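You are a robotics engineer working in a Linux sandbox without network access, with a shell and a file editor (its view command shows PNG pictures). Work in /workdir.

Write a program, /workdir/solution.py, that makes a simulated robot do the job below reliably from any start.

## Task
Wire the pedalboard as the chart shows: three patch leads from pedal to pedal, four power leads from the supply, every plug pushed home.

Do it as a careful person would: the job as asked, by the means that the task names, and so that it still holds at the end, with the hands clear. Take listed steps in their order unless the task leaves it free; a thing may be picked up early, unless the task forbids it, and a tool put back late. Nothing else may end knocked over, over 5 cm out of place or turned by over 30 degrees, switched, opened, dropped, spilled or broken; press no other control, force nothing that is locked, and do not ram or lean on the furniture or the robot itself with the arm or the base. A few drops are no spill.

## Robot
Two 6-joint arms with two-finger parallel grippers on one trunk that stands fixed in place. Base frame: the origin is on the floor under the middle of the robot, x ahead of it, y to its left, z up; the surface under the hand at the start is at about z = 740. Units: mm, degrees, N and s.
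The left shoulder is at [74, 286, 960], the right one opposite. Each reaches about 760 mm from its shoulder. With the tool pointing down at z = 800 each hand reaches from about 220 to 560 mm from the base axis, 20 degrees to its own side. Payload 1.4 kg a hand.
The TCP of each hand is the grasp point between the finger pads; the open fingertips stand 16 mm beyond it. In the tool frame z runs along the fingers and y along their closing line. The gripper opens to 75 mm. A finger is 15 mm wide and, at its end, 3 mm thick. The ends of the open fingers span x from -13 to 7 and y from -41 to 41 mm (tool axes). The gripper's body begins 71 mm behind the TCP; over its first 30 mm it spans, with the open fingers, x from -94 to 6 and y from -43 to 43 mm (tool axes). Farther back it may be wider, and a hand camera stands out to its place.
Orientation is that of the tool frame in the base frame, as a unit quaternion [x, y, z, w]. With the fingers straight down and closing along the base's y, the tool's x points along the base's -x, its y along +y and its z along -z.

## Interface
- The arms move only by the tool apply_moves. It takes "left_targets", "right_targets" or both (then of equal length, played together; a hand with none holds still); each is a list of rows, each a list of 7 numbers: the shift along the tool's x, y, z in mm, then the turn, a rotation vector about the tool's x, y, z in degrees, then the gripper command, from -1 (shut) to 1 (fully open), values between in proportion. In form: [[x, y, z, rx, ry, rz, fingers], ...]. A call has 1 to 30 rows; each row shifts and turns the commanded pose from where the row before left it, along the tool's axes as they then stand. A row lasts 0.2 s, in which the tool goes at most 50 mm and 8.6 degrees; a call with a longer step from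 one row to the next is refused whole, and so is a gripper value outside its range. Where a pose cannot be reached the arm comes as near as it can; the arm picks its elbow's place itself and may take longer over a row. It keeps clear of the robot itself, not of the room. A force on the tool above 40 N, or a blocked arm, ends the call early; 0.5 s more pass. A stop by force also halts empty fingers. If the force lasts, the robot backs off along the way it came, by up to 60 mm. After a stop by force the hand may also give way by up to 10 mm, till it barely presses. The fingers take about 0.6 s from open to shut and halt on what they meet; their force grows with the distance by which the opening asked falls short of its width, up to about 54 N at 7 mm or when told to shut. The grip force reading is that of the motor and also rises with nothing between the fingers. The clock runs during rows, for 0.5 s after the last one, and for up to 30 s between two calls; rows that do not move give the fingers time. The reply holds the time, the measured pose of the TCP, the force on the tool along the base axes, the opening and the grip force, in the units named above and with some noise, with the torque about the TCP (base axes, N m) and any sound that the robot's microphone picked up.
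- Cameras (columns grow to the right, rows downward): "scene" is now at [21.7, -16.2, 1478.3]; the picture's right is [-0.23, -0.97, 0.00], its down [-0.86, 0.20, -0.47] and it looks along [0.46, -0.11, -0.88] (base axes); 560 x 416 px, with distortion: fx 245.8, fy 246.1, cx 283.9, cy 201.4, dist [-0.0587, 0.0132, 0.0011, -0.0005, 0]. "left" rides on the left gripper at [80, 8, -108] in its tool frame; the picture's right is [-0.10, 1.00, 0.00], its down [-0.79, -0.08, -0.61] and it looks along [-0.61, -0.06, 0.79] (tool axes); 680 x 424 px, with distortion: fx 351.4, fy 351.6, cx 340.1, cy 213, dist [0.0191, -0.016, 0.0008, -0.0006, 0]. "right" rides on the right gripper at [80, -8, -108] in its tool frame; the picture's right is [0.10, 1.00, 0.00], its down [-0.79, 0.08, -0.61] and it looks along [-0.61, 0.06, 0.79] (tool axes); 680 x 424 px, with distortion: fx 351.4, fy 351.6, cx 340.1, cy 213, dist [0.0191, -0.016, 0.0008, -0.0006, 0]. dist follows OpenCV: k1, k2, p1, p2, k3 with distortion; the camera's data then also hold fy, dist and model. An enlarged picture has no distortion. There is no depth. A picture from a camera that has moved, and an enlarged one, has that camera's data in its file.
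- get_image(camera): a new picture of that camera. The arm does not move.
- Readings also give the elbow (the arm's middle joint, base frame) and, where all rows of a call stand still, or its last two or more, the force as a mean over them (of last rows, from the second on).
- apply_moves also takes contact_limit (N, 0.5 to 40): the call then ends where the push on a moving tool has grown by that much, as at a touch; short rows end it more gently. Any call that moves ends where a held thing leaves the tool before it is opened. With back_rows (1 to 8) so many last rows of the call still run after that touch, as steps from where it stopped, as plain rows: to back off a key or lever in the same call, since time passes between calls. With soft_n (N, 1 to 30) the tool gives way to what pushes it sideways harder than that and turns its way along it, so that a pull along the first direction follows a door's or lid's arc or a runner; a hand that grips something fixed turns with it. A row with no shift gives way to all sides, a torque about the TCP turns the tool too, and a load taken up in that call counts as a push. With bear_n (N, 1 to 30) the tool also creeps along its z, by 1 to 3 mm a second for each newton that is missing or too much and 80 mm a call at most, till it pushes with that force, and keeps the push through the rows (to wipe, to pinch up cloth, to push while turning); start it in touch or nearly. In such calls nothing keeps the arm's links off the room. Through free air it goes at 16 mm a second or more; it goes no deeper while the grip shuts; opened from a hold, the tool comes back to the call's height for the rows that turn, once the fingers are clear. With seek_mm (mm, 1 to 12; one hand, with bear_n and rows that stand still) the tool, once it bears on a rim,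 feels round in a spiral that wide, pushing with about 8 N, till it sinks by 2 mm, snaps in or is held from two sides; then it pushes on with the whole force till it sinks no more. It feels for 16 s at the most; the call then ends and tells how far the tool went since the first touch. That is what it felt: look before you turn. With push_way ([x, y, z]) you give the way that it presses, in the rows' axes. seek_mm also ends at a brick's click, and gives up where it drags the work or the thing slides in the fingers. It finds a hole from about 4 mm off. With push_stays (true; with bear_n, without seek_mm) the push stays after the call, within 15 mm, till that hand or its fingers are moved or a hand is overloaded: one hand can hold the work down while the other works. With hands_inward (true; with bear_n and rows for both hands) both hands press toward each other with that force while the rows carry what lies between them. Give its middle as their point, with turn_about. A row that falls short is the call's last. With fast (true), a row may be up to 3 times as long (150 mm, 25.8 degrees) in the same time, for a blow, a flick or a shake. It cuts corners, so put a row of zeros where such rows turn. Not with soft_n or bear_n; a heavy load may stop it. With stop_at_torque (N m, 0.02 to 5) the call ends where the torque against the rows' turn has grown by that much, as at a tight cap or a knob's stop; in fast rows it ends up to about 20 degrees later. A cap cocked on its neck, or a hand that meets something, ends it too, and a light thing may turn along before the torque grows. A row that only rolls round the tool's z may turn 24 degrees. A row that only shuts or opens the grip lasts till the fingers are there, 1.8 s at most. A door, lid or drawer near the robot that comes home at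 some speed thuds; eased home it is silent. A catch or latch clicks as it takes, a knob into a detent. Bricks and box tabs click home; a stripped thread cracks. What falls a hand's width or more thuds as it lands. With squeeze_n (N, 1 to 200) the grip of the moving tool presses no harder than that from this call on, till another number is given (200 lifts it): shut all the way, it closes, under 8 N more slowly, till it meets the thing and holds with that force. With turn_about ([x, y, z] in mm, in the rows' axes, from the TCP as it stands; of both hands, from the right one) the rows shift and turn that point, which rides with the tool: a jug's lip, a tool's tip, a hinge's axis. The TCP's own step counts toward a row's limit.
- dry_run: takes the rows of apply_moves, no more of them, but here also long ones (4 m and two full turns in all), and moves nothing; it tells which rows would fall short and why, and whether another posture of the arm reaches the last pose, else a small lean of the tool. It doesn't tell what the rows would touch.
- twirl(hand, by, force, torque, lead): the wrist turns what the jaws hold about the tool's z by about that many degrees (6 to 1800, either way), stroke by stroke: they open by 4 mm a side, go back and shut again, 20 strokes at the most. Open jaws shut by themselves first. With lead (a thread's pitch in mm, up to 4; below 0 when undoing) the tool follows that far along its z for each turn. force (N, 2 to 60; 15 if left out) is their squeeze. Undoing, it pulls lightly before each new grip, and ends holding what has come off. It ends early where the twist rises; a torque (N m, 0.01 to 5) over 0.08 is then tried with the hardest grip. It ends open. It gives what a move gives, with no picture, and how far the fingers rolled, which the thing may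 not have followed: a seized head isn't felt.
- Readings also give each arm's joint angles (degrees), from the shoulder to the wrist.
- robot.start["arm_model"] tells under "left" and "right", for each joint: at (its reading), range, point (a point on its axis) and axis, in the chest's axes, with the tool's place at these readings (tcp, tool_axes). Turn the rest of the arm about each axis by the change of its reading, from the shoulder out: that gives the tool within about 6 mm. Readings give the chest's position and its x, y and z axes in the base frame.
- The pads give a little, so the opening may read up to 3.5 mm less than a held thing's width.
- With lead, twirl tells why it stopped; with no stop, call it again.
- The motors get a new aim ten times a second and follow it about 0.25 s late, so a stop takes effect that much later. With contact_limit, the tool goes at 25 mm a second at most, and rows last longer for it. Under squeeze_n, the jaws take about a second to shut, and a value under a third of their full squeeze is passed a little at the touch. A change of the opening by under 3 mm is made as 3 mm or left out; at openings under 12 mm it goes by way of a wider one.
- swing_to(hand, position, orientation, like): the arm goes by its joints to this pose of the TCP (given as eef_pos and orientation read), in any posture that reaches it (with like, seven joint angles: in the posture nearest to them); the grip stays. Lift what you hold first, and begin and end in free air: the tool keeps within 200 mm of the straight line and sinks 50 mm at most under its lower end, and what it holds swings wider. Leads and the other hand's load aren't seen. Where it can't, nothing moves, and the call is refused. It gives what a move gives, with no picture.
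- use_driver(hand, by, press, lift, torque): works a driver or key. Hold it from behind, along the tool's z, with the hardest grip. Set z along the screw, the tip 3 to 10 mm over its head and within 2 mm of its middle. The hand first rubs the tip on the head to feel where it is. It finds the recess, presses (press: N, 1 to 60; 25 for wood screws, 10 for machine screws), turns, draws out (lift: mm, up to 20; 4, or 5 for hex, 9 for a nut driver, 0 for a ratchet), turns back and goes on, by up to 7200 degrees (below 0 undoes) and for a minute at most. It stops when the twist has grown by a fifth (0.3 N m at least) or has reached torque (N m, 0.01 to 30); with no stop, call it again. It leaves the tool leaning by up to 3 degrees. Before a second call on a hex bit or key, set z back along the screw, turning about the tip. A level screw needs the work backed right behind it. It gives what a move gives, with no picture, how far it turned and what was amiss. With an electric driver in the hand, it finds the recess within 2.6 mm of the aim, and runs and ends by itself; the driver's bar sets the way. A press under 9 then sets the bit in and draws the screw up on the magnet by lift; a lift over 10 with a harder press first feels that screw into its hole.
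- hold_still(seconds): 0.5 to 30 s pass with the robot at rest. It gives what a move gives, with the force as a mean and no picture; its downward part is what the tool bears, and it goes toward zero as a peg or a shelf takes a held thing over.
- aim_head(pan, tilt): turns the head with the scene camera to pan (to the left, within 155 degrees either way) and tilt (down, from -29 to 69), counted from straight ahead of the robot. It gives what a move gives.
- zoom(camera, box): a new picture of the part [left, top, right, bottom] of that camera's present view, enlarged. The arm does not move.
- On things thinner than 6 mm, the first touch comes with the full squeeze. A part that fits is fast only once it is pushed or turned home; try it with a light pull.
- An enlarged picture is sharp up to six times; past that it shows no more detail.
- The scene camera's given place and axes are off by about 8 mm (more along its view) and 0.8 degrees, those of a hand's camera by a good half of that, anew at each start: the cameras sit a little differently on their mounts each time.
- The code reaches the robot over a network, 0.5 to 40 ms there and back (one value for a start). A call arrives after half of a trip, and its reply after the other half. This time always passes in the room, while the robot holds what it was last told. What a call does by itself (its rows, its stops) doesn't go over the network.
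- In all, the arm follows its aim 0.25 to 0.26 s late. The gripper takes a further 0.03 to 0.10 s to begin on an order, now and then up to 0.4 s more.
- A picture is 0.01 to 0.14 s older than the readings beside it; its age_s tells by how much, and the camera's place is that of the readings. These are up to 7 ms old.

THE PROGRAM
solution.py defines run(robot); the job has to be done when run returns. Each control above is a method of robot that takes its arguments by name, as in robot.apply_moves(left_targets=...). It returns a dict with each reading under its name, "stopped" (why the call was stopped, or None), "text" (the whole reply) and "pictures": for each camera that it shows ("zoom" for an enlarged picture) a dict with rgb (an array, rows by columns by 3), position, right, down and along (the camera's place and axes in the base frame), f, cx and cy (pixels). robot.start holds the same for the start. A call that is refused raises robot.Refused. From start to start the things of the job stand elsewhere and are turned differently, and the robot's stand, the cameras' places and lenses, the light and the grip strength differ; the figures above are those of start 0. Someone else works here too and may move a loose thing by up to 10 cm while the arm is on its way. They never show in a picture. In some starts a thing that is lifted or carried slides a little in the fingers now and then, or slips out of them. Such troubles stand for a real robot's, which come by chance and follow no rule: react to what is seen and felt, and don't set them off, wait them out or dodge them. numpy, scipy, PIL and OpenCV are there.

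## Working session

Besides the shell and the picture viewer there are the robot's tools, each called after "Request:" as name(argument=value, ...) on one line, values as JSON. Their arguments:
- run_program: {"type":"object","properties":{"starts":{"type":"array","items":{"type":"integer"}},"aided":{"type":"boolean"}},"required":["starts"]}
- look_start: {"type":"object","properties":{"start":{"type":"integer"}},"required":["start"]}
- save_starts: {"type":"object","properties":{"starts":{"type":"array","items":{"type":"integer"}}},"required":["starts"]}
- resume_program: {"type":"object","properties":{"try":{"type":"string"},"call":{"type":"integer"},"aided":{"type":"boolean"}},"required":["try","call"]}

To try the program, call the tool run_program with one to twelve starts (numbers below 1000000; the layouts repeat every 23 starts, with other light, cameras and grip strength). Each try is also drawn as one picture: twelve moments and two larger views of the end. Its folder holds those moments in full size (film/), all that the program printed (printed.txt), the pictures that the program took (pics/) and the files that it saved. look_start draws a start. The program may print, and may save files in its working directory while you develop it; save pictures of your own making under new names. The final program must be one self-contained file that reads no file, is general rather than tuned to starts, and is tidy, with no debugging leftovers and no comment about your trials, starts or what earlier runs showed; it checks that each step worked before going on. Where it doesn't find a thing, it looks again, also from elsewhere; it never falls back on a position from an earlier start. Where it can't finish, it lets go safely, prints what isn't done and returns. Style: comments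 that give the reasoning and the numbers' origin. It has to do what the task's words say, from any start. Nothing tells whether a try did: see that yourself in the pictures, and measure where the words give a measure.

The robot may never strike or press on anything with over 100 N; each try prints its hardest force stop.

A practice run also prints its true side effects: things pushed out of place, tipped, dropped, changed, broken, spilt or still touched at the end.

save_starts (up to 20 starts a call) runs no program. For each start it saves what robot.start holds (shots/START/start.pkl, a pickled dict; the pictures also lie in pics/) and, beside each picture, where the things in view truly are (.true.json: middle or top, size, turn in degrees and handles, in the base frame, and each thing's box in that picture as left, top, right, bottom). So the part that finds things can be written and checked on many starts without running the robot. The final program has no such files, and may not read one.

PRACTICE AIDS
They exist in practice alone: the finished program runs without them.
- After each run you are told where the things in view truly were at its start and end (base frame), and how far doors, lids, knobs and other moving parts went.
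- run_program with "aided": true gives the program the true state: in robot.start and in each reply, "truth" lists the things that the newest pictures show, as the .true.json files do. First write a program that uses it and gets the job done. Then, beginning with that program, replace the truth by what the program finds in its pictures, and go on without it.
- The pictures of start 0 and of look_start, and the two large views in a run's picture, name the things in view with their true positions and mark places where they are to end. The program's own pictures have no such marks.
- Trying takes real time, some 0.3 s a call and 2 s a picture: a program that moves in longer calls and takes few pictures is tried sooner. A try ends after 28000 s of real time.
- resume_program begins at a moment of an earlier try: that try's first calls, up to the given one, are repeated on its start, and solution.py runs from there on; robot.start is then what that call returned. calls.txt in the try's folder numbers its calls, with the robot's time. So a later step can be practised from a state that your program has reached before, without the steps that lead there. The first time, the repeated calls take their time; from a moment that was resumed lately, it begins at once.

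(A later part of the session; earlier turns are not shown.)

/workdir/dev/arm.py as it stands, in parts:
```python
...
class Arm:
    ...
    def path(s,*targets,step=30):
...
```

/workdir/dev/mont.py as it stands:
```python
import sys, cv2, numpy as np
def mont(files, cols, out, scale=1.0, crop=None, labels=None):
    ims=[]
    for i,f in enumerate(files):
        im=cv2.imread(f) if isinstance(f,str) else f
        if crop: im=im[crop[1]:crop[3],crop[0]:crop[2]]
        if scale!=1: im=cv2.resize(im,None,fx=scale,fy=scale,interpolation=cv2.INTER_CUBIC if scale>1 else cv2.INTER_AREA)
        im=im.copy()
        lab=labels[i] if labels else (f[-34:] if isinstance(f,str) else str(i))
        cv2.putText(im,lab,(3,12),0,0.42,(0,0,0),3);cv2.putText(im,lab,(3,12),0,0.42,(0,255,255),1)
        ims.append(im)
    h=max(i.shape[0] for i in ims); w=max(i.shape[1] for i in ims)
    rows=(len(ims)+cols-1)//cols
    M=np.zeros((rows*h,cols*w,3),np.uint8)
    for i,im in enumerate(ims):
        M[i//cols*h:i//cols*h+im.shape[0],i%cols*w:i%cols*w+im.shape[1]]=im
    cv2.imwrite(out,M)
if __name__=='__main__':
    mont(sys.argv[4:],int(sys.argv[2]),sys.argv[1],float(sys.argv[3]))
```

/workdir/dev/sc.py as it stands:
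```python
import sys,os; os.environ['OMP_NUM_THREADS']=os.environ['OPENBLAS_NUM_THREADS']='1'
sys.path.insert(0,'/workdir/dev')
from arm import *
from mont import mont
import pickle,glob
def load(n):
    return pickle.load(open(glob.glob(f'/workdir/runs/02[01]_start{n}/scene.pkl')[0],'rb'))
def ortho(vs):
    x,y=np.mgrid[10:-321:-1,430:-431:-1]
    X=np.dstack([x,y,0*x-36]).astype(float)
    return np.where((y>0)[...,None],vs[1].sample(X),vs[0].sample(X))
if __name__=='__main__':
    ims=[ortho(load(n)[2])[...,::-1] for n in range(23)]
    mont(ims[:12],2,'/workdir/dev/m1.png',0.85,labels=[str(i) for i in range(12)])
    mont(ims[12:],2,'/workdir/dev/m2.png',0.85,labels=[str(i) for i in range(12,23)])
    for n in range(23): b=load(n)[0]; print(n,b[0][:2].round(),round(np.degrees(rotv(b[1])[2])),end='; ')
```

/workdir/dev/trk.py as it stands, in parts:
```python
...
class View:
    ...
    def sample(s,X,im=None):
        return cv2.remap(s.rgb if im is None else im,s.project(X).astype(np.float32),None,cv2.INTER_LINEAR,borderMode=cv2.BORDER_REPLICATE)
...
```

View /workdir/dev/m1.png

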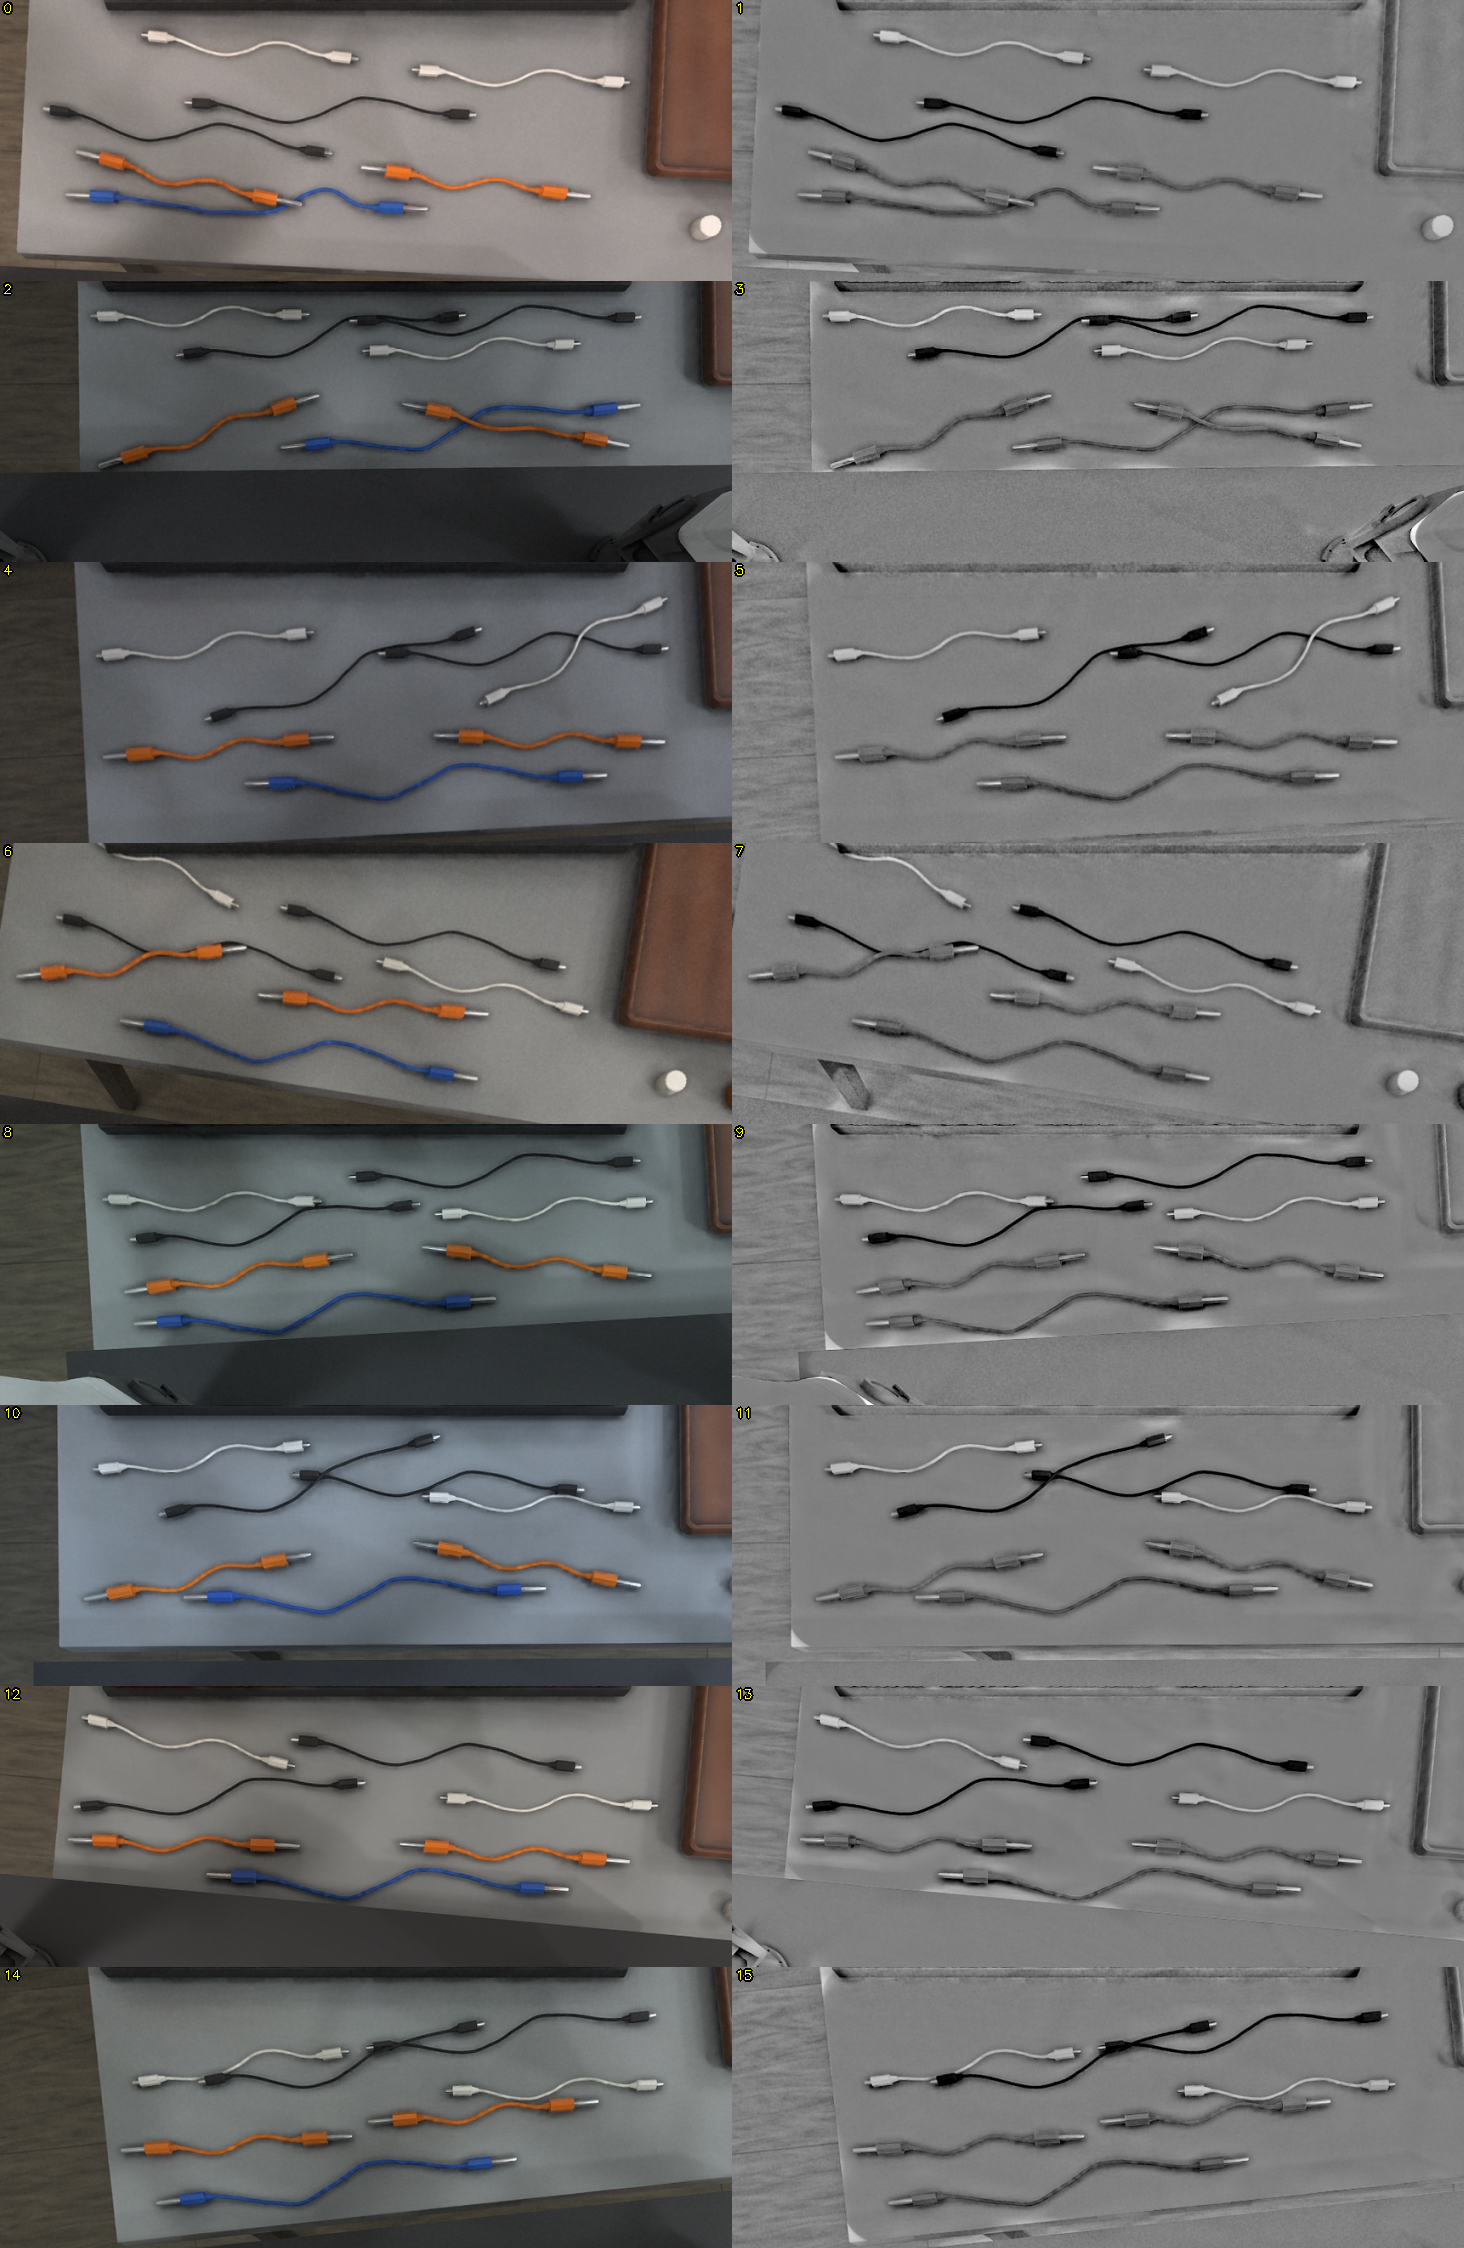

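```bash
cd /workdir && cat > dev/find.py <<'E'
import numpy as np, cv2
from collections import namedtuple
RAD=np.pi/180
TABLE=-41.
Kind=namedtuple('Kind','width body relief pin cord')
PATCH=Kind(13.,28.,8.,30.,5.5)
POWER=Kind(10.,21.,9.,9.5,3.5)
KIND={'orange':PATCH,'blue':PATCH,'white':POWER,'black':POWER}
CABLE={'orange':150,'blue':320,'white':190,'black':285}
def ramp(x,lo,hi): return np.clip((x-lo)/(hi-lo),0,1)
def unit(deg): return np.stack([np.cos(deg*RAD),np.sin(deg*RAD)],-1)
def wrap(a): return (a+180)%360-180
class Plan:
    def __init__(s,rgb,corner,table=None):
        s.rgb=rgb; s.corner=np.array(corner,float)
        ground=cv2.medianBlur(rgb,45).astype(np.float32)+4
        ratio=np.log((rgb+np.float32(4))/ground)
        tone=ratio.mean(2); warm=ratio[...,0]-ratio[...,2]
        plain=ramp(np.abs(warm),.6,.35)
        level=np.log(ground).mean(2)
        usual=np.percentile(level,65)
        lifted=tone+np.minimum(level-usual+.35,0)
        s.masks={'orange':ramp(warm,.5,1.),'blue':ramp(-warm,.35,.75),'white':ramp(lifted,.08,.3)*plain,'black':ramp(-tone,.35,.8)*plain}
    def at(s,im,xy):
        px=np.float32(np.asarray(xy)-s.corner); sh=px.shape[:-1]; px=px.reshape(-1,2); n=len(px)
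        px=np.resize(px,(-(-n//1000),1000,2))
        return cv2.remap(im,px[...,1],px[...,0],cv2.INTER_LINEAR).ravel()[:n].reshape(sh)
    def bodies(s,colour):
        k=KIND[colour]; m=s.masks[colour]; l,w=k.body/2,k.width/2
        def patch(u0,u1,vs,weight):
            p=np.array([(u,v) for u in np.linspace(u0,u1,int((u1-u0)/3)+2) for v in vs]); return p,np.full(len(p),weight/len(p))
        parts=[patch(-l+1,l-1,np.linspace(-w+1,w-1,4),1),patch(-l,l,[-w-3.5,-w-1.5,w+1.5,w+3.5],-.6),
               patch(l+1.5,l+5,[-w+.5,-w+1.5,w-1.5,w-.5],-.4),patch(-l-10,-l-5,[-w-.5,w+.5],-.2),patch(-l-12,-l-1,[0],.2)]
        uv,wt=map(np.concatenate,zip(*parts))
        def score(xy,h):
            d=unit(h)[...,None,:]
            return s.at(m,xy[...,None,:]+uv[:,:1]*d+uv[:,1:]*d[...,::-1]*[-1,1])@wt
        xy=np.argwhere(cv2.blur(m,(7,7))[::2,::2]>.72)*2+s.corner
        if not len(xy): return []
        hs=np.arange(0,360,10.); sc=score(xy[:,None],hs); out=[]
        while sc.max()>.45 and len(out)<24:
            i,j=np.unravel_index(sc.argmax(),sc.shape)
            g=np.mgrid[-2:2.1:.5,-2:2.1:.5,-9:9.1:1.5].reshape(3,-1).T+[*xy[i],hs[j]]
            f=score(g[:,:2],g[:,2]); w8=np.exp((f-f.max())/.015); b=w8@g/w8.sum()
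            out.append((b[:2],wrap(b[2]),f.max()))
            sc[np.ix_(np.linalg.norm(xy-b[:2],axis=1)<k.width,np.abs(wrap(hs-b[2]))<120)]=0
        return out
    def follow(s,colour,xy,h,length):
        ridge=cv2.GaussianBlur(s.masks[colour],(0,0),.8)
        turns=np.arange(-3,4)*4.
        P=np.array([xy],float); H=np.array([h],float); C=np.zeros(1); steps=[]
        for _ in range(int(length/3)):
            back=np.repeat(np.arange(len(P)),len(turns)); t=np.tile(turns,len(P))
            H=H[back]+t; P=P[back]+3*unit(H); C=C[back]+(t/20)**2+ramp(s.at(ridge,P),.85,.1)
            key=np.round(np.c_[P/1.2,H%360/8])@[1e6,1e2,1]
            order=np.argsort(C); order=order[np.sort(np.unique(key[order],return_index=True)[1])][:400]
            P,H,C=P[order],H[order],C[order]; steps.append((P,H,C,back[order]))
        return steps
def course(steps,n,i):
    out=[]
    for P,H,C,back in steps[n::-1]: out.append(P[i]); i=back[i]
    return np.array(out[::-1])
def link(steps,xy,h,length):
    best=(np.inf,0,0)
    for n,(P,H,C,_) in enumerate(steps):
        c=C+(np.linalg.norm(P-xy,axis=1)/2.5)**2+(wrap(H-h)/20)**2+((3*n+3-length)/20)**2
        i=c.argmin()
        if c[i]<best[0]: best=(c[i],n,i)
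    return best
E
cat > dev/t4.py <<'E'
from sc import *
from find import *
import time
def plan(vs):
    x,y=np.mgrid[-320:21,-430:431]
    X=np.dstack([x,y,0*x-35.5]).astype(float)
    return Plan(np.where((y>0)[...,None],vs[1].sample(X),vs[0].sample(X)),(-320,-430))
for n in range(23):
    t=time.time(); pl=plan(load(n)[2]); line=[]
    for c in KIND:
        b=pl.bodies(c); k=KIND[c]
        rear=[p-unit(h)*(k.body/2+k.relief-2) for p,h,f in b]
        st=[pl.follow(c,r,h+180,CABLE[c]+40) for r,(p,h,f) in zip(rear,b)]
        s=''
        for i,(p,h,f) in enumerate(b):
            L=[link(st[i],rear[j],b[j][1],CABLE[c]) for j in range(len(b)) if j!=i]
            m=min(L) if L else (99,0,0)
            if f>.6 or m[0]<15: s+=' %.2f/%.0f/%.0f/%d'%(f,st[i][14][2][0],min(m[0],99),3*m[1]+3)
        line.append(c[:3]+s)
    print(n,round(time.time()-t,1),'\n   '.join(line))
E
python3 dev/t4.py | head -64
```

```text
0 8.9 ora 1.17/0/1/150 1.16/0/2/150 1.16/0/2/150 1.18/0/1/150 1.03/15/99/3 0.98/15/45/165 1.01/15/99/3 0.99/15/44/138 0.83/12/98/15 0.82/12/98/15 0.83/13/67/174 0.82/13/85/141 0.70/0/2/138 0.63/0/2/138 0.66/0/2/138 0.60/1/5/114 0.63/0/2/135
   blu 1.19/0/6/312 1.18/0/6/312 1.01/15/99/3 1.01/15/99/3 0.86/13/99/18 0.80/12/99/18 0.73/3/99/123 0.69/5/99/123 0.73/4/99/45 0.66/7/99/111 0.61/7/99/21 0.63/12/99/18 0.65/0/7/300 0.61/11/99/96 0.61/10/99/3 0.63/0/7/300 0.61/4/99/39
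   whi 1.16/0/2/192 1.12/0/2/192 1.17/0/2/192 1.17/0/2/198 1.05/14/99/3 1.09/13/99/12 1.10/14/49/90 1.01/14/50/90 0.82/12/46/99 0.76/10/99/15 0.81/0/2/189 0.69/15/99/3 0.69/15/99/3 0.67/15/99/24 0.65/15/99/9 0.72/1/2/183 0.74/11/46/99 0.65/15/99/9 0.78/10/99/3 0.63/15/99/21 0.67/0/2/189 0.67/0/2/180 0.66/15/99/3 0.67/0/2/180
   bla 1.01/0/2/282 1.02/0/2/282 1.00/0/2/282 0.95/0/2/282 0.91/15/99/198 0.90/15/74/159 0.88/15/99/15 0.86/13/99/18 0.75/11/99/27 0.75/12/99/15 0.75/12/59/171 0.69/0/3/270 0.69/0/2/273 0.68/10/99/30 0.67/0/3/270 0.66/15/99/3 0.64/0/2/273 0.49/0/3/261
1 8.1 ora 1.18/0/2/150 1.15/0/2/150 1.17/0/1/150 1.17/0/2/150 1.03/15/99/3 0.97/15/39/123 1.01/15/99/3 0.96/15/39/123 0.79/11/97/18 0.81/12/98/15 0.77/12/39/135 0.72/11/88/105 0.71/0/2/138 0.65/0/2/138 0.64/0/2/138 0.61/0/2/135
   blu 1.17/0/2/312 1.03/0/2/312 1.00/15/99/3 0.84/15/99/3 0.89/13/99/18 0.76/2/99/51 0.74/3/99/126 0.65/9/99/99 0.70/2/99/42 0.64/2/99/126 0.62/0/9/264 0.62/2/99/51 0.65/9/99/21 0.68/12/99/21 0.65/0/3/300 0.65/10/99/99 0.61/7/99/33 0.63/13/99/3 0.54/0/3/300
   whi 1.19/0/3/189 1.17/1/3/180 1.16/0/3/192 1.13/14/99/3 1.20/1/3/189 1.08/14/53/174 1.10/13/99/3 1.12/14/57/198 0.81/10/99/3 0.84/0/3/198 0.79/11/99/3 0.83/11/52/186 0.70/12/99/3 0.69/15/99/3 0.80/11/64/207 0.74/0/3/180 0.68/3/99/3 0.71/15/99/3 0.72/11/45/120 0.71/13/45/120 0.66/15/99/3 0.77/0/3/201 0.66/15/99/138 0.65/15/99/3
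   bla 1.02/0/2/282 1.01/0/2/282 0.95/0/2/279 0.89/15/99/3 0.89/15/28/255 0.86/0/2/279 0.87/13/99/3 0.87/14/99/216 0.79/1/26/186 0.77/0/99/72 0.74/0/95/93 0.75/13/99/57 0.67/0/99/42 0.72/11/99/15 0.62/0/37/165 0.68/11/99/18 0.68/0/2/270 0.64/0/2/279 0.62/0/99/42 0.64/12/20/264 0.64/1/3/279 0.68/0/2/270
2 8.5 ora 1.17/0/1/150 1.16/0/2/150 1.17/0/2/150 1.18/0/1/150 1.02/15/99/3 0.98/15/99/3 0.99/15/51/150 0.98/15/50/147 0.84/13/52/159 0.83/12/97/15 0.82/12/97/18 0.79/12/52/162 0.70/0/2/138 0.64/1/22/60 0.65/1/23/57 0.61/2/51/9 0.68/0/1/135 0.63/1/49/12 0.64/0/7/99 0.65/0/23/57 0.65/0/23/57 0.63/0/2/138 0.60/0/7/102
   blu 1.19/0/5/312 1.19/0/5/312 1.03/15/99/21 0.98/15/99/3 0.71/4/99/9 0.81/11/99/30 0.66/10/99/18 0.77/12/99/18 0.68/0/5/300 0.66/6/99/3 0.64/2/99/21 0.61/6/99/6 0.63/2/99/21 0.61/1/89/135 0.61/0/5/300
   whi 1.15/1/3/192 1.18/0/2/189 1.20/1/3/192 1.19/0/2/189 1.06/14/99/3 1.12/8/77/27 1.14/13/99/81 1.11/13/48/102 0.84/4/87/27 0.83/3/99/15 0.92/8/70/36 0.79/9/99/18 0.93/1/2/189 0.80/10/99/3 0.74/10/99/3 0.72/15/99/3 0.70/6/99/105 0.72/12/99/3 0.79/0/2/189 0.67/11/99/3 0.78/11/99/18 0.68/3/99/3 0.75/11/99/18 0.64/15/99/3
   bla 1.08/0/3/279 1.01/0/3/282 0.93/15/99/3 0.88/0/2/279 0.91/0/3/279 0.89/13/40/186 0.85/13/99/3 0.77/0/98/177 0.82/5/25/201 0.76/15/99/117 0.77/1/27/186 0.80/11/99/21 0.75/15/99/3 0.69/2/99/12 0.74/0/99/39 0.73/1/13/219 0.66/4/99/129 0.68/0/99/27 0.66/3/99/267 0.71/0/3/270 0.65/13/99/30 0.69/0/86/303 0.65/0/3/267 0.65/1/99/150
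3 8.9 ora 1.17/0/1/150 1.17/0/2/150 1.18/0/2/150 1.17/0/2/150 1.02/15/99/3 1.00/15/99/3 0.97/15/39/117 0.98/15/37/180 0.84/13/38/129 0.79/12/98/18 0.77/11/98/18 0.68/1/21/63 0.67/1/23/57 0.70/0/2/135 0.75/11/37/129 0.68/0/2/138 0.61/0/46/15 0.68/0/2/138 0.62/0/2/138 0.55/1/8/99 0.61/0/15/75 0.51/0/3/126
   blu 1.19/0/2/312 1.17/0/2/312 1.01/15/99/3 1.00/15/99/3 0.82/3/99/120 0.82/4/99/39 0.81/11/99/21 0.74/2/99/120 0.75/2/99/45 0.71/9/99/99 0.69/8/99/21 0.68/9/99/18 0.84/12/99/18 0.66/6/99/108 0.70/0/2/300 0.65/13/99/3 0.68/0/3/300 0.61/10/99/93 0.65/11/99/90 0.62/13/99/3
   whi 1.18/1/4/192 1.18/1/4/192 1.11/14/54/156 1.17/1/4/192 1.18/1/4/192 1.07/13/99/15 1.01/14/49/159 1.00/14/50/162 0.93/11/54/165 0.87/1/4/189 0.68/15/52/168 0.77/11/48/165 0.69/15/99/3 0.79/10/99/24 0.78/1/4/180 0.72/1/4/180 0.67/1/4/189 0.69/15/99/3 0.66/1/4/183 0.63/15/49/147 0.74/15/48/174
   bla 1.09/0/8/282 1.03/0/2/279 0.96/0/2/279 0.94/0/8/282 0.94/15/99/3 0.91/0/99/39 0.90/14/19/282 0.93/14/31/288 0.88/15/99/63 0.74/11/99/18 0.73/0/3/270 0.77/12/27/303 0.63/14/99/3 0.69/0/3/270 0.72/0/8/273 0.67/5/27/198 0.72/0/9/273 0.69/12/99/63 0.62/0/99/51 0.63/0/99/30 0.69/1/2/279 0.61/12/99/18
4 8.1 ora 1.19/0/2/150 1.18/0/1/150 1.14/0/1/150 1.18/0/2/150 1.03/15/99/3 1.03/15/99/3 0.99/15/39/117 0.97/15/39/117 0.83/12/97/15 0.85/13/40/129 0.81/11/98/15 0.82/13/39/129 0.66/0/2/138 0.68/0/2/138 0.67/0/2/135 0.64/0/2/138
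   blu 1.19/0/2/312 1.10/0/2/312 1.01/15/99/3 0.91/15/99/3 0.89/13/99/18 0.79/3/99/45 0.74/4/99/111 0.72/4/99/45 0.81/12/99/18 0.68/9/99/18 0.68/9/99/129 0.64/4/99/111 0.66/0/3/300 0.62/13/99/3 0.66/0/3/300 0.61/9/99/117
   whi 1.18/1/4/192 1.20/1/4/192 1.12/14/99/18 1.18/0/3/189 1.09/14/99/3 1.09/14/99/3 1.17/1/3/180 1.09/14/99/12 0.90/11/99/21 0.82/11/99/18 0.88/1/3/189 0.84/11/99/3 0.84/0/4/189 0.85/0/3/189 0.68/15/99/3 0.67/15/99/3 0.75/0/3/180 0.78/1/4/183 0.65/1/3/189 0.66/1/4/189 0.62/15/99/3 0.64/15/99/3
   bla 1.05/0/5/279 0.97/0/4/282 0.94/0/4/282 0.94/0/5/279 0.87/14/99/12 0.89/15/99/3 0.87/14/31/216 0.85/14/81/195 0.71/0/99/42 0.72/12/99/18 0.71/11/99/27 0.70/0/4/273 0.69/11/22/228 0.68/10/90/204 0.64/0/5/270 0.65/0/6/270 0.70/0/4/273 0.61/12/27/213
5 8.6 ora 1.16/0/1/150 1.17/0/2/150 1.15/0/2/150 1.18/0/2/150 1.02/15/99/3 0.98/15/59/171 1.02/15/99/3 0.98/15/59/171 0.79/12/96/15 0.75/12/62/186 0.81/12/62/183 0.79/11/79/3 0.63/0/2/147 0.63/0/2/138 0.62/1/16/72 0.63/1/24/57 0.69/0/2/138 0.68/1/2/147 0.64/0/2/138
   blu 1.17/0/2/312 1.17/0/2/312 1.00/15/99/3 0.97/15/99/3 0.82/2/99/123 0.83/12/99/18 0.78/3/99/135 0.83/12/99/18 0.76/4/99/39 0.75/8/99/27 0.71/8/99/111 0.70/0/99/63 0.64/9/99/24 0.64/5/99/108 0.65/0/99/135 0.62/13/99/3 0.68/0/3/300 0.63/8/99/99 0.65/0/3/300
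   whi 1.18/1/3/192 1.17/0/3/189 1.19/1/2/192 1.16/1/3/192 1.05/14/99/3 1.11/14/99/21 1.05/14/99/204 1.05/13/99/18 0.82/12/99/15 0.85/12/99/15 0.81/11/99/30 0.81/0/2/189 0.76/1/3/183 0.76/10/99/27 0.71/0/3/189 0.76/15/99/3 0.68/1/3/183 0.64/0/3/180
   bla 1.00/0/2/282 1.00/0/4/279 0.99/0/2/282 0.90/15/99/18 0.87/14/99/18 0.87/15/43/201 0.82/1/99/3 0.76/0/4/279 0.74/1/16/210 0.75/0/4/270 0.74/12/37/210 0.73/0/3/273 0.72/11/99/3 0.70/0/2/279 0.64/15/99/174 0.65/15/99/3 0.62/15/86/216 0.68/15/99/3 0.64/4/17/219 0.63/0/24/279 0.67/1/3/279 0.58/0/5/261 0.63/15/99/6
6 8.5 ora 1.18/0/2/150 1.18/0/2/150 1.15/0/2/150 1.17/0/1/150 1.02/15/99/3 1.03/15/99/3 0.97/15/36/147 0.99/15/38/117 0.83/12/98/15 0.81/11/98/18 0.82/13/38/159 0.83/13/39/129 0.65/0/48/12 0.66/1/20/63 0.64/1/6/108 0.67/0/2/135 0.65/2/52/9 0.65/3/37/147 0.67/0/2/138 0.59/1/6/108 0.65/0/2/138 0.63/1/25/51 0.66/0/2/138
   blu 1.19/0/2/312 1.12/0/2/312 1.02/15/99/3 0.94/15/99/3 0.72/5/99/42 0.82/11/99/18 0.81/13/99/18 0.67/4/99/45 0.64/0/11/258 0.64/0/99/54 0.65/0/3/297 0.62/12/99/24 0.62/0/99/78 0.62/0/19/237 0.61/9/99/27 0.61/0/2/300
   whi 1.18/0/3/198 1.16/0/2/183 1.13/0/2/180 1.18/0/3/183 1.09/12/99/18 1.12/14/99/3 1.06/13/99/15 1.08/14/73/195 0.80/12/99/15 0.82/12/81/198 0.85/1/3/198 0.80/1/2/189 0.79/10/99/3 0.69/15/99/3 0.67/15/99/3 0.82/10/99/21 0.79/0/2/183 0.69/0/3/189 0.65/0/2/189 0.70/1/3/180 0.77/15/99/3 0.67/13/99/3 0.55/0/3/171
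   bla 0.98/0/2/279 0.99/0/2/270 0.98/0/2/282 0.89/14/27/300 0.87/14/99/279 0.84/14/99/9 0.70/0/99/114 0.71/12/99/3 0.71/11/99/324 0.69/15/99/3 0.72/15/30/285 0.68/0/2/270 0.71/11/99/21 0.67/0/99/54 0.74/12/28/309 0.67/0/2/273 0.70/0/3/273 0.72/0/3/261 0.66/2/4/279 0.60/7/99/57
7 8.2 ora 1.15/0/4/150 1.15/0/2/150 1.14/0/4/150 1.15/0/2/150 1.03/15/99/3 0.96/15/99/3 0.97/15/57/189 0.96/15/42/183 0.84/11/97/18 0.77/12/64/189 0.82/12/99/15 0.74/12/98/18 0.64/2/52/6 0.74/0/2/138 0.64/0/2/138 0.63/3/4/138 0.60/3/9/108 0.63/1/20/63 0.64/1/23/57 0.64/1/19/66 0.63/0/4/138 0.50/1/3/123
   blu 1.17/0/7/312 1.04/15/99/3 1.09/0/7/312 0.91/15/99/3 0.89/12/99/21 0.76/12/99/21 0.72/0/8/300 0.72/0/7/324 0.65/0/59/168 0.63/4/99/129 0.61/0/7/312
   whi 1.18/1/3/192 1.14/0/2/189 1.19/0/3/189 1.10/13/99/18 1.18/1/3/183 1.10/14/49/150 1.05/14/99/3 1.07/14/49/150 0.89/11/48/159 0.74/15/99/3 0.73/15/99/3 0.83/11/99/21 0.86/12/48/159 0.85/12/99/12 0.76/0/3/180 0.77/1/3/183 0.79/1/3/189 0.62/14/50/108 0.72/0/3/189 0.67/1/3/183 0.62/15/99/3
   bla 1.02/0/2/282 1.01/0/2/282 0.98/0/2/282 0.95/0/2/282 0.88/9/98/99 0.86/15/99/15 0.83/14/99/9 0.87/14/99/18 0.78/3/99/117 0.72/12/99/24 0.74/11/99/3 0.71/15/99/3 0.70/0/2/270 0.72/8/88/108 0.66/0/3/273 0.59/0/3/267 0.68/1/3/288 0.63/0/2/270 0.64/15/99/3
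8 9.2 ora 1.17/0/2/150 1.16/0/2/150 1.18/0/2/138 1.14/0/1/150 0.98/15/38/120 0.96/15/37/147 1.01/15/99/3 1.00/15/99/3 0.80/11/96/18 0.81/13/38/132 0.78/12/97/15 0.75/12/38/159 0.71/0/2/138 0.64/0/22/57 0.65/0/2/138 0.64/1/21/60 0.63/4/38/147 0.61/0/2/138 0.63/0/2/138 0.62/1/5/111 0.56/1/15/75
   blu 1.19/0/2/312 1.19/0/2/312 1.00/15/99/3 1.02/15/99/3 0.88/13/99/18 0.81/4/99/141 0.78/5/99/123 0.81/6/99/39 0.74/11/99/30 0.79/11/99/21 0.70/13/99/21 0.68/5/99/39 0.66/10/99/126 0.64/3/99/138 0.70/0/3/300 0.63/9/99/111 0.64/0/3/300
   whi 1.18/0/2/186 1.18/0/2/186 1.17/0/2/192 1.12/0/2/192 1.12/14/99/3 1.08/13/99/15 1.04/13/58/99 1.08/14/49/96 0.87/11/99/15 0.81/0/47/204 0.75/1/85/6 0.81/11/46/105 0.78/0/2/180 0.82/10/45/108 0.69/11/47/192 0.73/7/47/207 0.78/15/99/3 0.74/2/49/222 0.72/4/99/3 0.68/0/71/24 0.67/8/99/3 0.78/10/99/27 0.71/2/47/192 0.69/0/2/183
   bla 0.98/0/2/282 1.00/0/2/282 0.88/0/2/282 0.91/0/2/282 0.85/13/36/201 0.86/13/65/195 0.84/14/99/18 0.83/13/99/3 0.85/1/99/3 0.73/0/2/273 0.68/0/3/273 0.71/10/99/21 0.68/15/99/3 0.72/11/99/24 0.70/10/59/204 0.71/14/41/192 0.65/15/96/201 0.69/0/3/273 0.66/8/99/3 0.65/0/2/273 0.62/15/99/3 0.68/15/99/6
9 9.9 ora 1.18/0/1/150 1.16/0/1/150 1.18/0/2/150 1.15/0/1/150 0.99/15/56/165 0.98/15/99/3 0.97/15/56/165 1.02/15/99/3 0.83/12/94/18 0.81/13/58/174 0.77/12/98/18 0.84/13/59/174 0.65/1/23/57 0.70/0/2/138 0.65/1/21/60 0.66/0/2/138 0.60/1/5/111 0.61/3/54/6 0.59/0/2/138 0.63/0/2/138
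   blu 1.18/0/2/312 1.19/0/2/312 0.98/15/99/3 1.04/15/99/3 0.89/4/99/45 0.85/13/99/18 0.78/3/99/138 0.74/2/99/126 0.88/11/99/18 0.75/0/99/54 0.71/10/99/111 0.63/12/99/3 0.74/0/3/300 0.63/11/99/21 0.62/10/99/99 0.61/0/99/138 0.62/5/99/111 0.65/1/2/324 0.62/0/3/309
   whi 1.18/0/4/189 1.18/0/4/192 1.17/1/4/192 1.11/10/62/45 1.20/1/4/189 1.09/14/99/3 1.09/10/63/45 1.11/14/99/3 0.86/11/99/15 0.88/11/57/54 0.78/0/34/198 0.78/0/32/78 0.73/1/44/60 0.72/1/5/153 0.74/0/27/87 0.70/8/51/111 0.73/12/99/3 0.74/0/7/144 0.71/15/99/3 0.72/15/99/3 0.83/10/57/54 0.74/0/35/186 0.68/1/52/48 0.72/0/5/153
   bla 1.00/0/3/273 0.99/0/2/282 0.91/12/99/9 0.89/0/2/282 0.88/1/69/324 0.85/13/99/15 0.84/15/99/12 0.75/11/99/24 0.70/0/2/279 0.75/11/99/21 0.68/15/99/3 0.70/15/99/3 0.71/10/99/30 0.71/1/2/279 0.63/0/2/273 0.62/0/3/261 0.63/14/94/258 0.63/15/99/3 0.52/0/3/267 0.58/0/3/273
10 9.1 ora 1.17/0/1/147 1.18/0/1/150 1.17/0/1/147 1.12/0/2/150 1.04/15/99/3 0.98/15/99/3 1.03/15/99/3 0.94/15/76/186 0.82/12/99/18 0.84/11/98/18 0.77/12/79/189 0.70/0/2/138 0.64/1/23/57 0.75/12/64/183 0.68/3/54/6 0.68/1/7/105 0.61/0/46/15 0.66/0/44/18 0.68/0/2/138 0.63/1/21/60 0.71/0/2/138 0.60/0/8/102 0.59/0/2/135
   blu 1.19/0/2/315 1.01/15/99/3 0.81/3/99/45 0.79/3/99/114 0.74/2/99/42 0.73/0/2/315 0.78/11/99/21 0.69/9/99/129 0.69/10/99/21 0.68/0/2/303 0.64/10/99/84 0.64/3/99/111 0.63/7/99/96 0.62/6/99/27 0.60/1/3/300 0.63/14/99/3 0.61/9/99/114 0.62/14/99/3
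   whi 1.19/1/3/189 1.13/14/99/15 1.18/1/5/180 1.19/0/3/180 1.04/14/99/18 1.14/2/6/192 1.10/14/99/147 1.06/14/52/162 0.83/13/51/171 0.83/11/99/24 0.87/0/3/189 0.81/12/55/171 0.69/15/99/3 0.77/10/99/27 0.69/15/99/3 0.70/1/3/183 0.71/0/3/189 0.63/1/6/171 0.61/15/99/3 0.71/2/6/180 0.65/15/99/3
   bla 1.12/0/13/282 1.10/0/13/282 1.02/0/2/279 1.02/0/2/279 0.92/15/99/3 0.89/15/99/3 0.87/0/99/276 0.89/15/74/288 0.91/15/87/285 0.79/0/99/60 0.78/12/99/15 0.74/0/13/273 0.71/0/30/201 0.73/0/58/135 0.71/0/13/273 0.74/12/99/324 0.73/12/99/18 0.73/11/99/18 0.74/0/2/270 0.76/1/34/192 0.64/14/99/30 0.70/1/26/213 0.63/9/80/120
11 9.1 ora 1.16/0/2/150 1.16/0/2/150 1.16/0/2/150 1.10/0/2/150 1.00/15/99/3 0.99/15/99/3 0.94/15/99/123 0.96/15/29/150 0.81/13/30/159 0.80/12/30/135 0.79/12/97/18 0.76/11/85/3 0.66/0/47/15 0.67/1/8/102 0.65/0/2/135 0.63/0/20/66 0.66/0/2/138 0.64/1/22/60 0.63/3/30/150 0.60/1/3/123 0.66/0/2/138 0.60/6/65/3 0.67/0/2/162
   blu 1.15/0/2/312 1.18/0/2/312 1.00/15/99/3 0.97/15/99/3 0.85/2/99/129 0.82/12/99/18 0.87/13/99/15 0.79/3/98/141 0.77/3/99/45 0.74/1/99/24 0.69/12/99/3 0.67/6/99/3 0.70/11/99/21 0.68/7/99/126 0.66/7/99/111 0.64/12/99/105 0.66/0/98/141 0.62/15/99/3 0.63/0/3/300 0.65/0/3/300
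   whi 1.18/1/3/189 1.20/0/3/183 1.18/0/99/15 1.08/14/61/192 1.06/14/56/117 1.09/13/99/15 0.91/13/65/201 0.89/0/2/189 0.83/11/53/126 0.65/15/99/3 0.66/15/48/132 0.67/12/99/3 0.64/15/99/18 0.72/0/99/3 0.63/15/99/27 0.75/0/3/189 0.76/10/99/27 0.68/1/3/183 0.60/15/99/3 0.64/15/99/3
   bla 1.03/0/31/285 0.97/0/31/282 0.94/0/2/279 0.92/15/62/255 0.97/0/2/279 0.85/14/99/21 0.85/14/99/27 0.85/14/54/261 0.75/12/99/279 0.72/12/53/273 0.70/0/2/279 0.71/11/99/33 0.69/0/3/273 0.73/15/99/3 0.70/0/31/273 0.69/0/2/288 0.62/1/99/87 0.62/0/31/273
12 7.4 ora 1.19/0/2/150 1.18/0/2/150 1.16/0/1/150 1.17/0/1/150 1.03/15/99/3 0.99/15/99/3 0.97/15/46/135 1.00/15/46/147 0.86/13/99/18 0.80/11/78/3 0.79/12/47/150 0.80/12/47/147 0.64/0/22/60 0.64/1/15/78 0.72/0/2/138 0.62/1/6/111 0.63/4/48/174 0.64/0/2/135 0.66/0/2/135 0.65/1/2/150 0.63/0/2/138
   blu 1.17/0/2/312 1.05/15/99/3 1.09/0/2/324 0.93/15/99/3 0.85/11/99/3 0.81/12/99/18 0.71/0/2/312 0.64/0/2/312 0.71/0/3/300
   whi 1.19/1/3/180 1.19/0/3/189 1.18/0/3/189 1.19/1/3/189 1.10/13/99/15 1.09/13/99/15 1.08/15/44/162 1.12/14/45/162 0.86/13/44/168 0.77/8/64/51 0.82/11/44/171 0.77/1/3/180 0.74/10/99/3 0.80/10/99/27 0.83/10/99/21 0.70/15/99/147 0.72/15/99/33 0.70/7/99/15 0.69/1/3/180 0.67/15/99/3 0.66/1/3/180 0.68/1/3/180 0.61/14/99/3 0.63/8/71/42
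   bla 1.05/0/2/282 0.98/0/2/282 0.99/0/2/282 1.00/0/2/282 0.98/13/19/249 0.93/15/99/324 0.93/14/99/3 0.85/13/99/21 0.84/0/99/273 0.75/11/17/255 0.68/0/99/24 0.73/1/28/183 0.72/13/99/36 0.73/10/99/27 0.67/4/95/219 0.72/11/99/18 0.64/0/99/249 0.72/0/2/270 0.64/0/99/42 0.68/12/18/264 0.67/15/99/3 0.65/15/99/3 0.66/10/99/30 0.76/0/64/285
13 9.7 ora 1.19/0/2/150 1.19/0/1/150 1.17/0/1/150 1.17/0/2/150 1.04/15/99/3 1.00/15/99/3 0.98/15/58/171 0.99/15/59/171 0.86/12/94/3 0.84/13/62/183 0.83/12/99/15 0.84/13/63/183 0.73/0/2/138 0.66/0/2/138 0.70/0/1/150 0.64/0/15/78 0.63/0/21/60 0.62/2/51/9 0.59/1/7/105 0.63/0/2/150 0.62/0/2/135 0.54/0/3/126
   blu 1.19/0/2/312 1.19/0/2/312 1.04/15/99/3 1.00/15/99/3 0.86/1/99/120 0.81/2/99/51 0.88/12/99/18 0.76/10/99/21 0.76/4/99/108 0.79/1/96/132 0.74/0/99/24 0.74/8/99/36 0.71/3/99/105 0.71/4/99/42 0.78/12/99/18 0.65/5/99/132 0.68/0/96/132 0.65/13/99/24 0.65/5/99/96 0.63/15/99/3 0.70/0/2/300 0.63/0/3/300
   whi 1.17/1/7/189 1.18/0/3/192 1.17/0/3/192 1.17/2/7/189 1.09/14/52/171 1.06/13/82/150 1.07/14/99/15 1.09/14/99/18 0.80/1/3/183 0.77/10/85/159 0.80/11/52/180 0.83/10/99/27 0.90/1/6/198 0.83/11/99/24 0.69/15/99/3 0.69/15/99/3 0.70/1/6/189 0.68/1/3/183 0.62/4/7/180 0.73/15/99/3 0.64/15/99/138 0.63/15/99/3
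   bla 1.00/0/2/279 0.93/0/2/276 0.86/13/99/15 0.84/13/99/21 0.82/0/2/270 0.78/15/99/135 0.79/15/99/3 0.76/1/47/153 0.77/0/51/216 0.76/1/3/276 0.76/13/36/222 0.70/0/2/270 0.74/0/2/276 0.66/15/99/3 0.70/13/83/270 0.65/14/78/261 0.69/0/3/267 0.72/12/99/3 0.67/10/99/24 0.68/5/6/291 0.62/0/3/267
14 10.2 ora 1.16/0/2/150 1.16/0/2/150 1.16/0/1/150 1.05/15/99/3 1.18/0/2/150 0.98/15/99/3 0.98/15/42/132 0.99/15/41/132 0.81/12/98/15 0.79/11/78/3 0.76/12/97/15 0.77/12/49/147 0.71/0/2/138 0.63/1/14/81 0.64/1/21/60 0.61/0/18/66 0.62/0/19/66 0.68/0/2/150 0.63/0/2/138 0.64/0/2/135 0.64/0/1/150
   blu 1.18/0/2/312 1.17/0/2/312 1.03/15/99/3 0.97/15/99/3 0.84/4/99/36 0.82/3/99/135 0.83/13/99/18 0.85/12/99/21 0.71/0/99/60 0.75/9/99/108 0.72/3/99/123 0.71/0/3/300 0.71/9/99/21 0.66/11/99/30 0.66/0/2/312 0.61/5/99/36 0.63/13/99/3 0.62/6/99/108 0.65/10/99/96 0.68/1/2/324
   whi 1.17/1/4/183 1.18/0/3/189 1.18/0/3/189 1.17/1/4/192 1.06/14/99/3 1.08/14/53/168 1.10/14/99/183 1.05/15/99/3 0.86/13/53/177 0.86/12/99/15 0.86/11/99/15 0.71/3/99/3 0.73/15/99/3 0.72/15/99/3 0.72/7/99/3 0.75/1/4/183 0.78/12/99/15 0.70/11/99/15 0.70/1/3/180 0.75/0/3/180 0.69/7/99/30 0.62/10/99/18 0.62/14/99/3
   bla 1.01/0/2/282 0.99/0/2/282 0.98/0/2/282 0.93/0/2/282 0.89/14/78/312 0.88/14/28/300 0.86/15/99/15 0.86/0/99/30 0.83/13/99/12 0.74/11/67/324 0.66/15/99/3 0.68/15/99/3 0.72/12/29/309 0.68/0/2/279 0.70/1/3/273 0.73/12/99/27 0.68/0/2/270 0.64/0/2/273 0.67/10/99/30 0.70/1/3/291 0.68/1/3/288 0.68/15/99/6 0.61/15/27/297
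15 9.9 ora 1.17/0/1/150 1.16/0/2/150 1.15/0/2/150 1.17/0/2/150 0.98/15/46/147 1.01/15/99/3 1.01/15/99/3 0.97/15/45/147 0.82/12/95/3 0.80/13/46/144 0.78/12/46/144 0.78/11/84/3 0.69/0/2/138 0.65/0/2/138 0.64/1/27/48 0.64/1/15/78 0.62/3/48/171 0.61/1/4/123 0.59/0/9/99 0.65/1/2/150 0.63/0/2/135 0.61/0/2/138 0.61/1/2/147
   blu 1.16/0/2/312 1.14/0/2/312 0.98/15/99/3 0.96/15/99/3 0.82/3/99/45 0.81/3/99/120 0.84/12/99/18 0.76/12/99/18 0.72/11/99/93 0.71/2/99/48 0.70/7/99/108 0.69/8/99/33 0.69/12/99/18 0.66/3/99/120 0.61/11/99/87 0.65/0/3/300 0.61/0/3/300
   whi 1.18/1/3/192 1.18/0/2/192 1.17/0/2/192 1.18/0/3/189 1.05/14/99/3 1.07/14/99/135 1.08/14/52/93 1.01/14/56/87 0.85/12/49/102 0.86/11/99/15 0.75/14/49/102 0.74/14/99/69 0.81/13/53/99 0.85/0/3/192 0.71/15/99/12 0.83/0/2/183 0.79/11/93/150 0.70/15/99/15 0.69/15/99/3 0.67/6/99/207 0.71/15/99/3 0.64/15/99/15 0.75/1/3/192 0.64/15/99/15
   bla 1.05/0/5/282 1.04/0/2/279 0.97/0/5/282 0.93/0/2/288 0.88/15/99/15 0.92/13/19/261 0.89/13/17/261 0.81/14/99/3 0.79/1/99/36 0.70/0/2/279 0.73/0/2/273 0.71/11/99/24 0.75/11/19/270 0.75/10/16/270 0.71/0/5/270 0.70/11/99/24 0.70/0/5/270 0.72/0/2/288 0.61/15/99/15 0.59/0/2/270 0.63/15/99/3
```

```bash
cd /workdir && ls runs/01[0-6]_start0/pics | grep zoom.png | head -30; ls runs/010_start0 runs/009_start0; python3 - <<'E'
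import sys; sys.path.insert(0,'dev')
from sc import *
fs=sorted(glob.glob('runs/010_start0/pics/*zoom.png'))
print(fs)
ims=[cv2.imread(f) for f in fs][-4:]
d=pickle.load(open('runs/017_start0/data.pkl','rb'))
ims+=[d[0][3].rgb[...,::-1],d[4][3].rgb[...,::-1]]
mont(ims,2,'dev/m1.png',1.1)
E
```

```text
035_zoom.png
038_zoom.png
040_zoom.png
045_zoom.png
047_zoom.png
055_zoom.png
171_zoom.png
173_zoom.png
174_zoom.png
057_zoom.png
080_zoom.png
082_zoom.png
058_zoom.png
066_zoom.png
068_zoom.png
071_zoom.png
073_zoom.png
077_zoom.png
079_zoom.png
082_zoom.png
084_zoom.png
058_zoom.png
070_zoom.png
072_zoom.png
079_zoom.png
081_zoom.png
087_zoom.png
089_zoom.png
058_zoom.png
068_zoom.png
runs/009_start0:
calls.txt
ck_cal.pkl
ck_pre.pkl
film
film.png
pics
printed.txt
side.pkl
solution.py

runs/010_start0:
calls.txt
ck_pre.pkl
film
film.png
pics
printed.txt
side.pkl
solution.py
['runs/010_start0/pics/035_zoom.png', 'runs/010_start0/pics/038_zoom.png', 'runs/010_start0/pics/040_zoom.png', 'runs/010_start0/pics/045_zoom.png', 'runs/010_start0/pics/047_zoom.png', 'runs/010_start0/pics/055_zoom.png', 'runs/010_start0/pics/171_zoom.png', 'runs/010_start0/pics/173_zoom.png', 'runs/010_start0/pics/174_zoom.png']
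```

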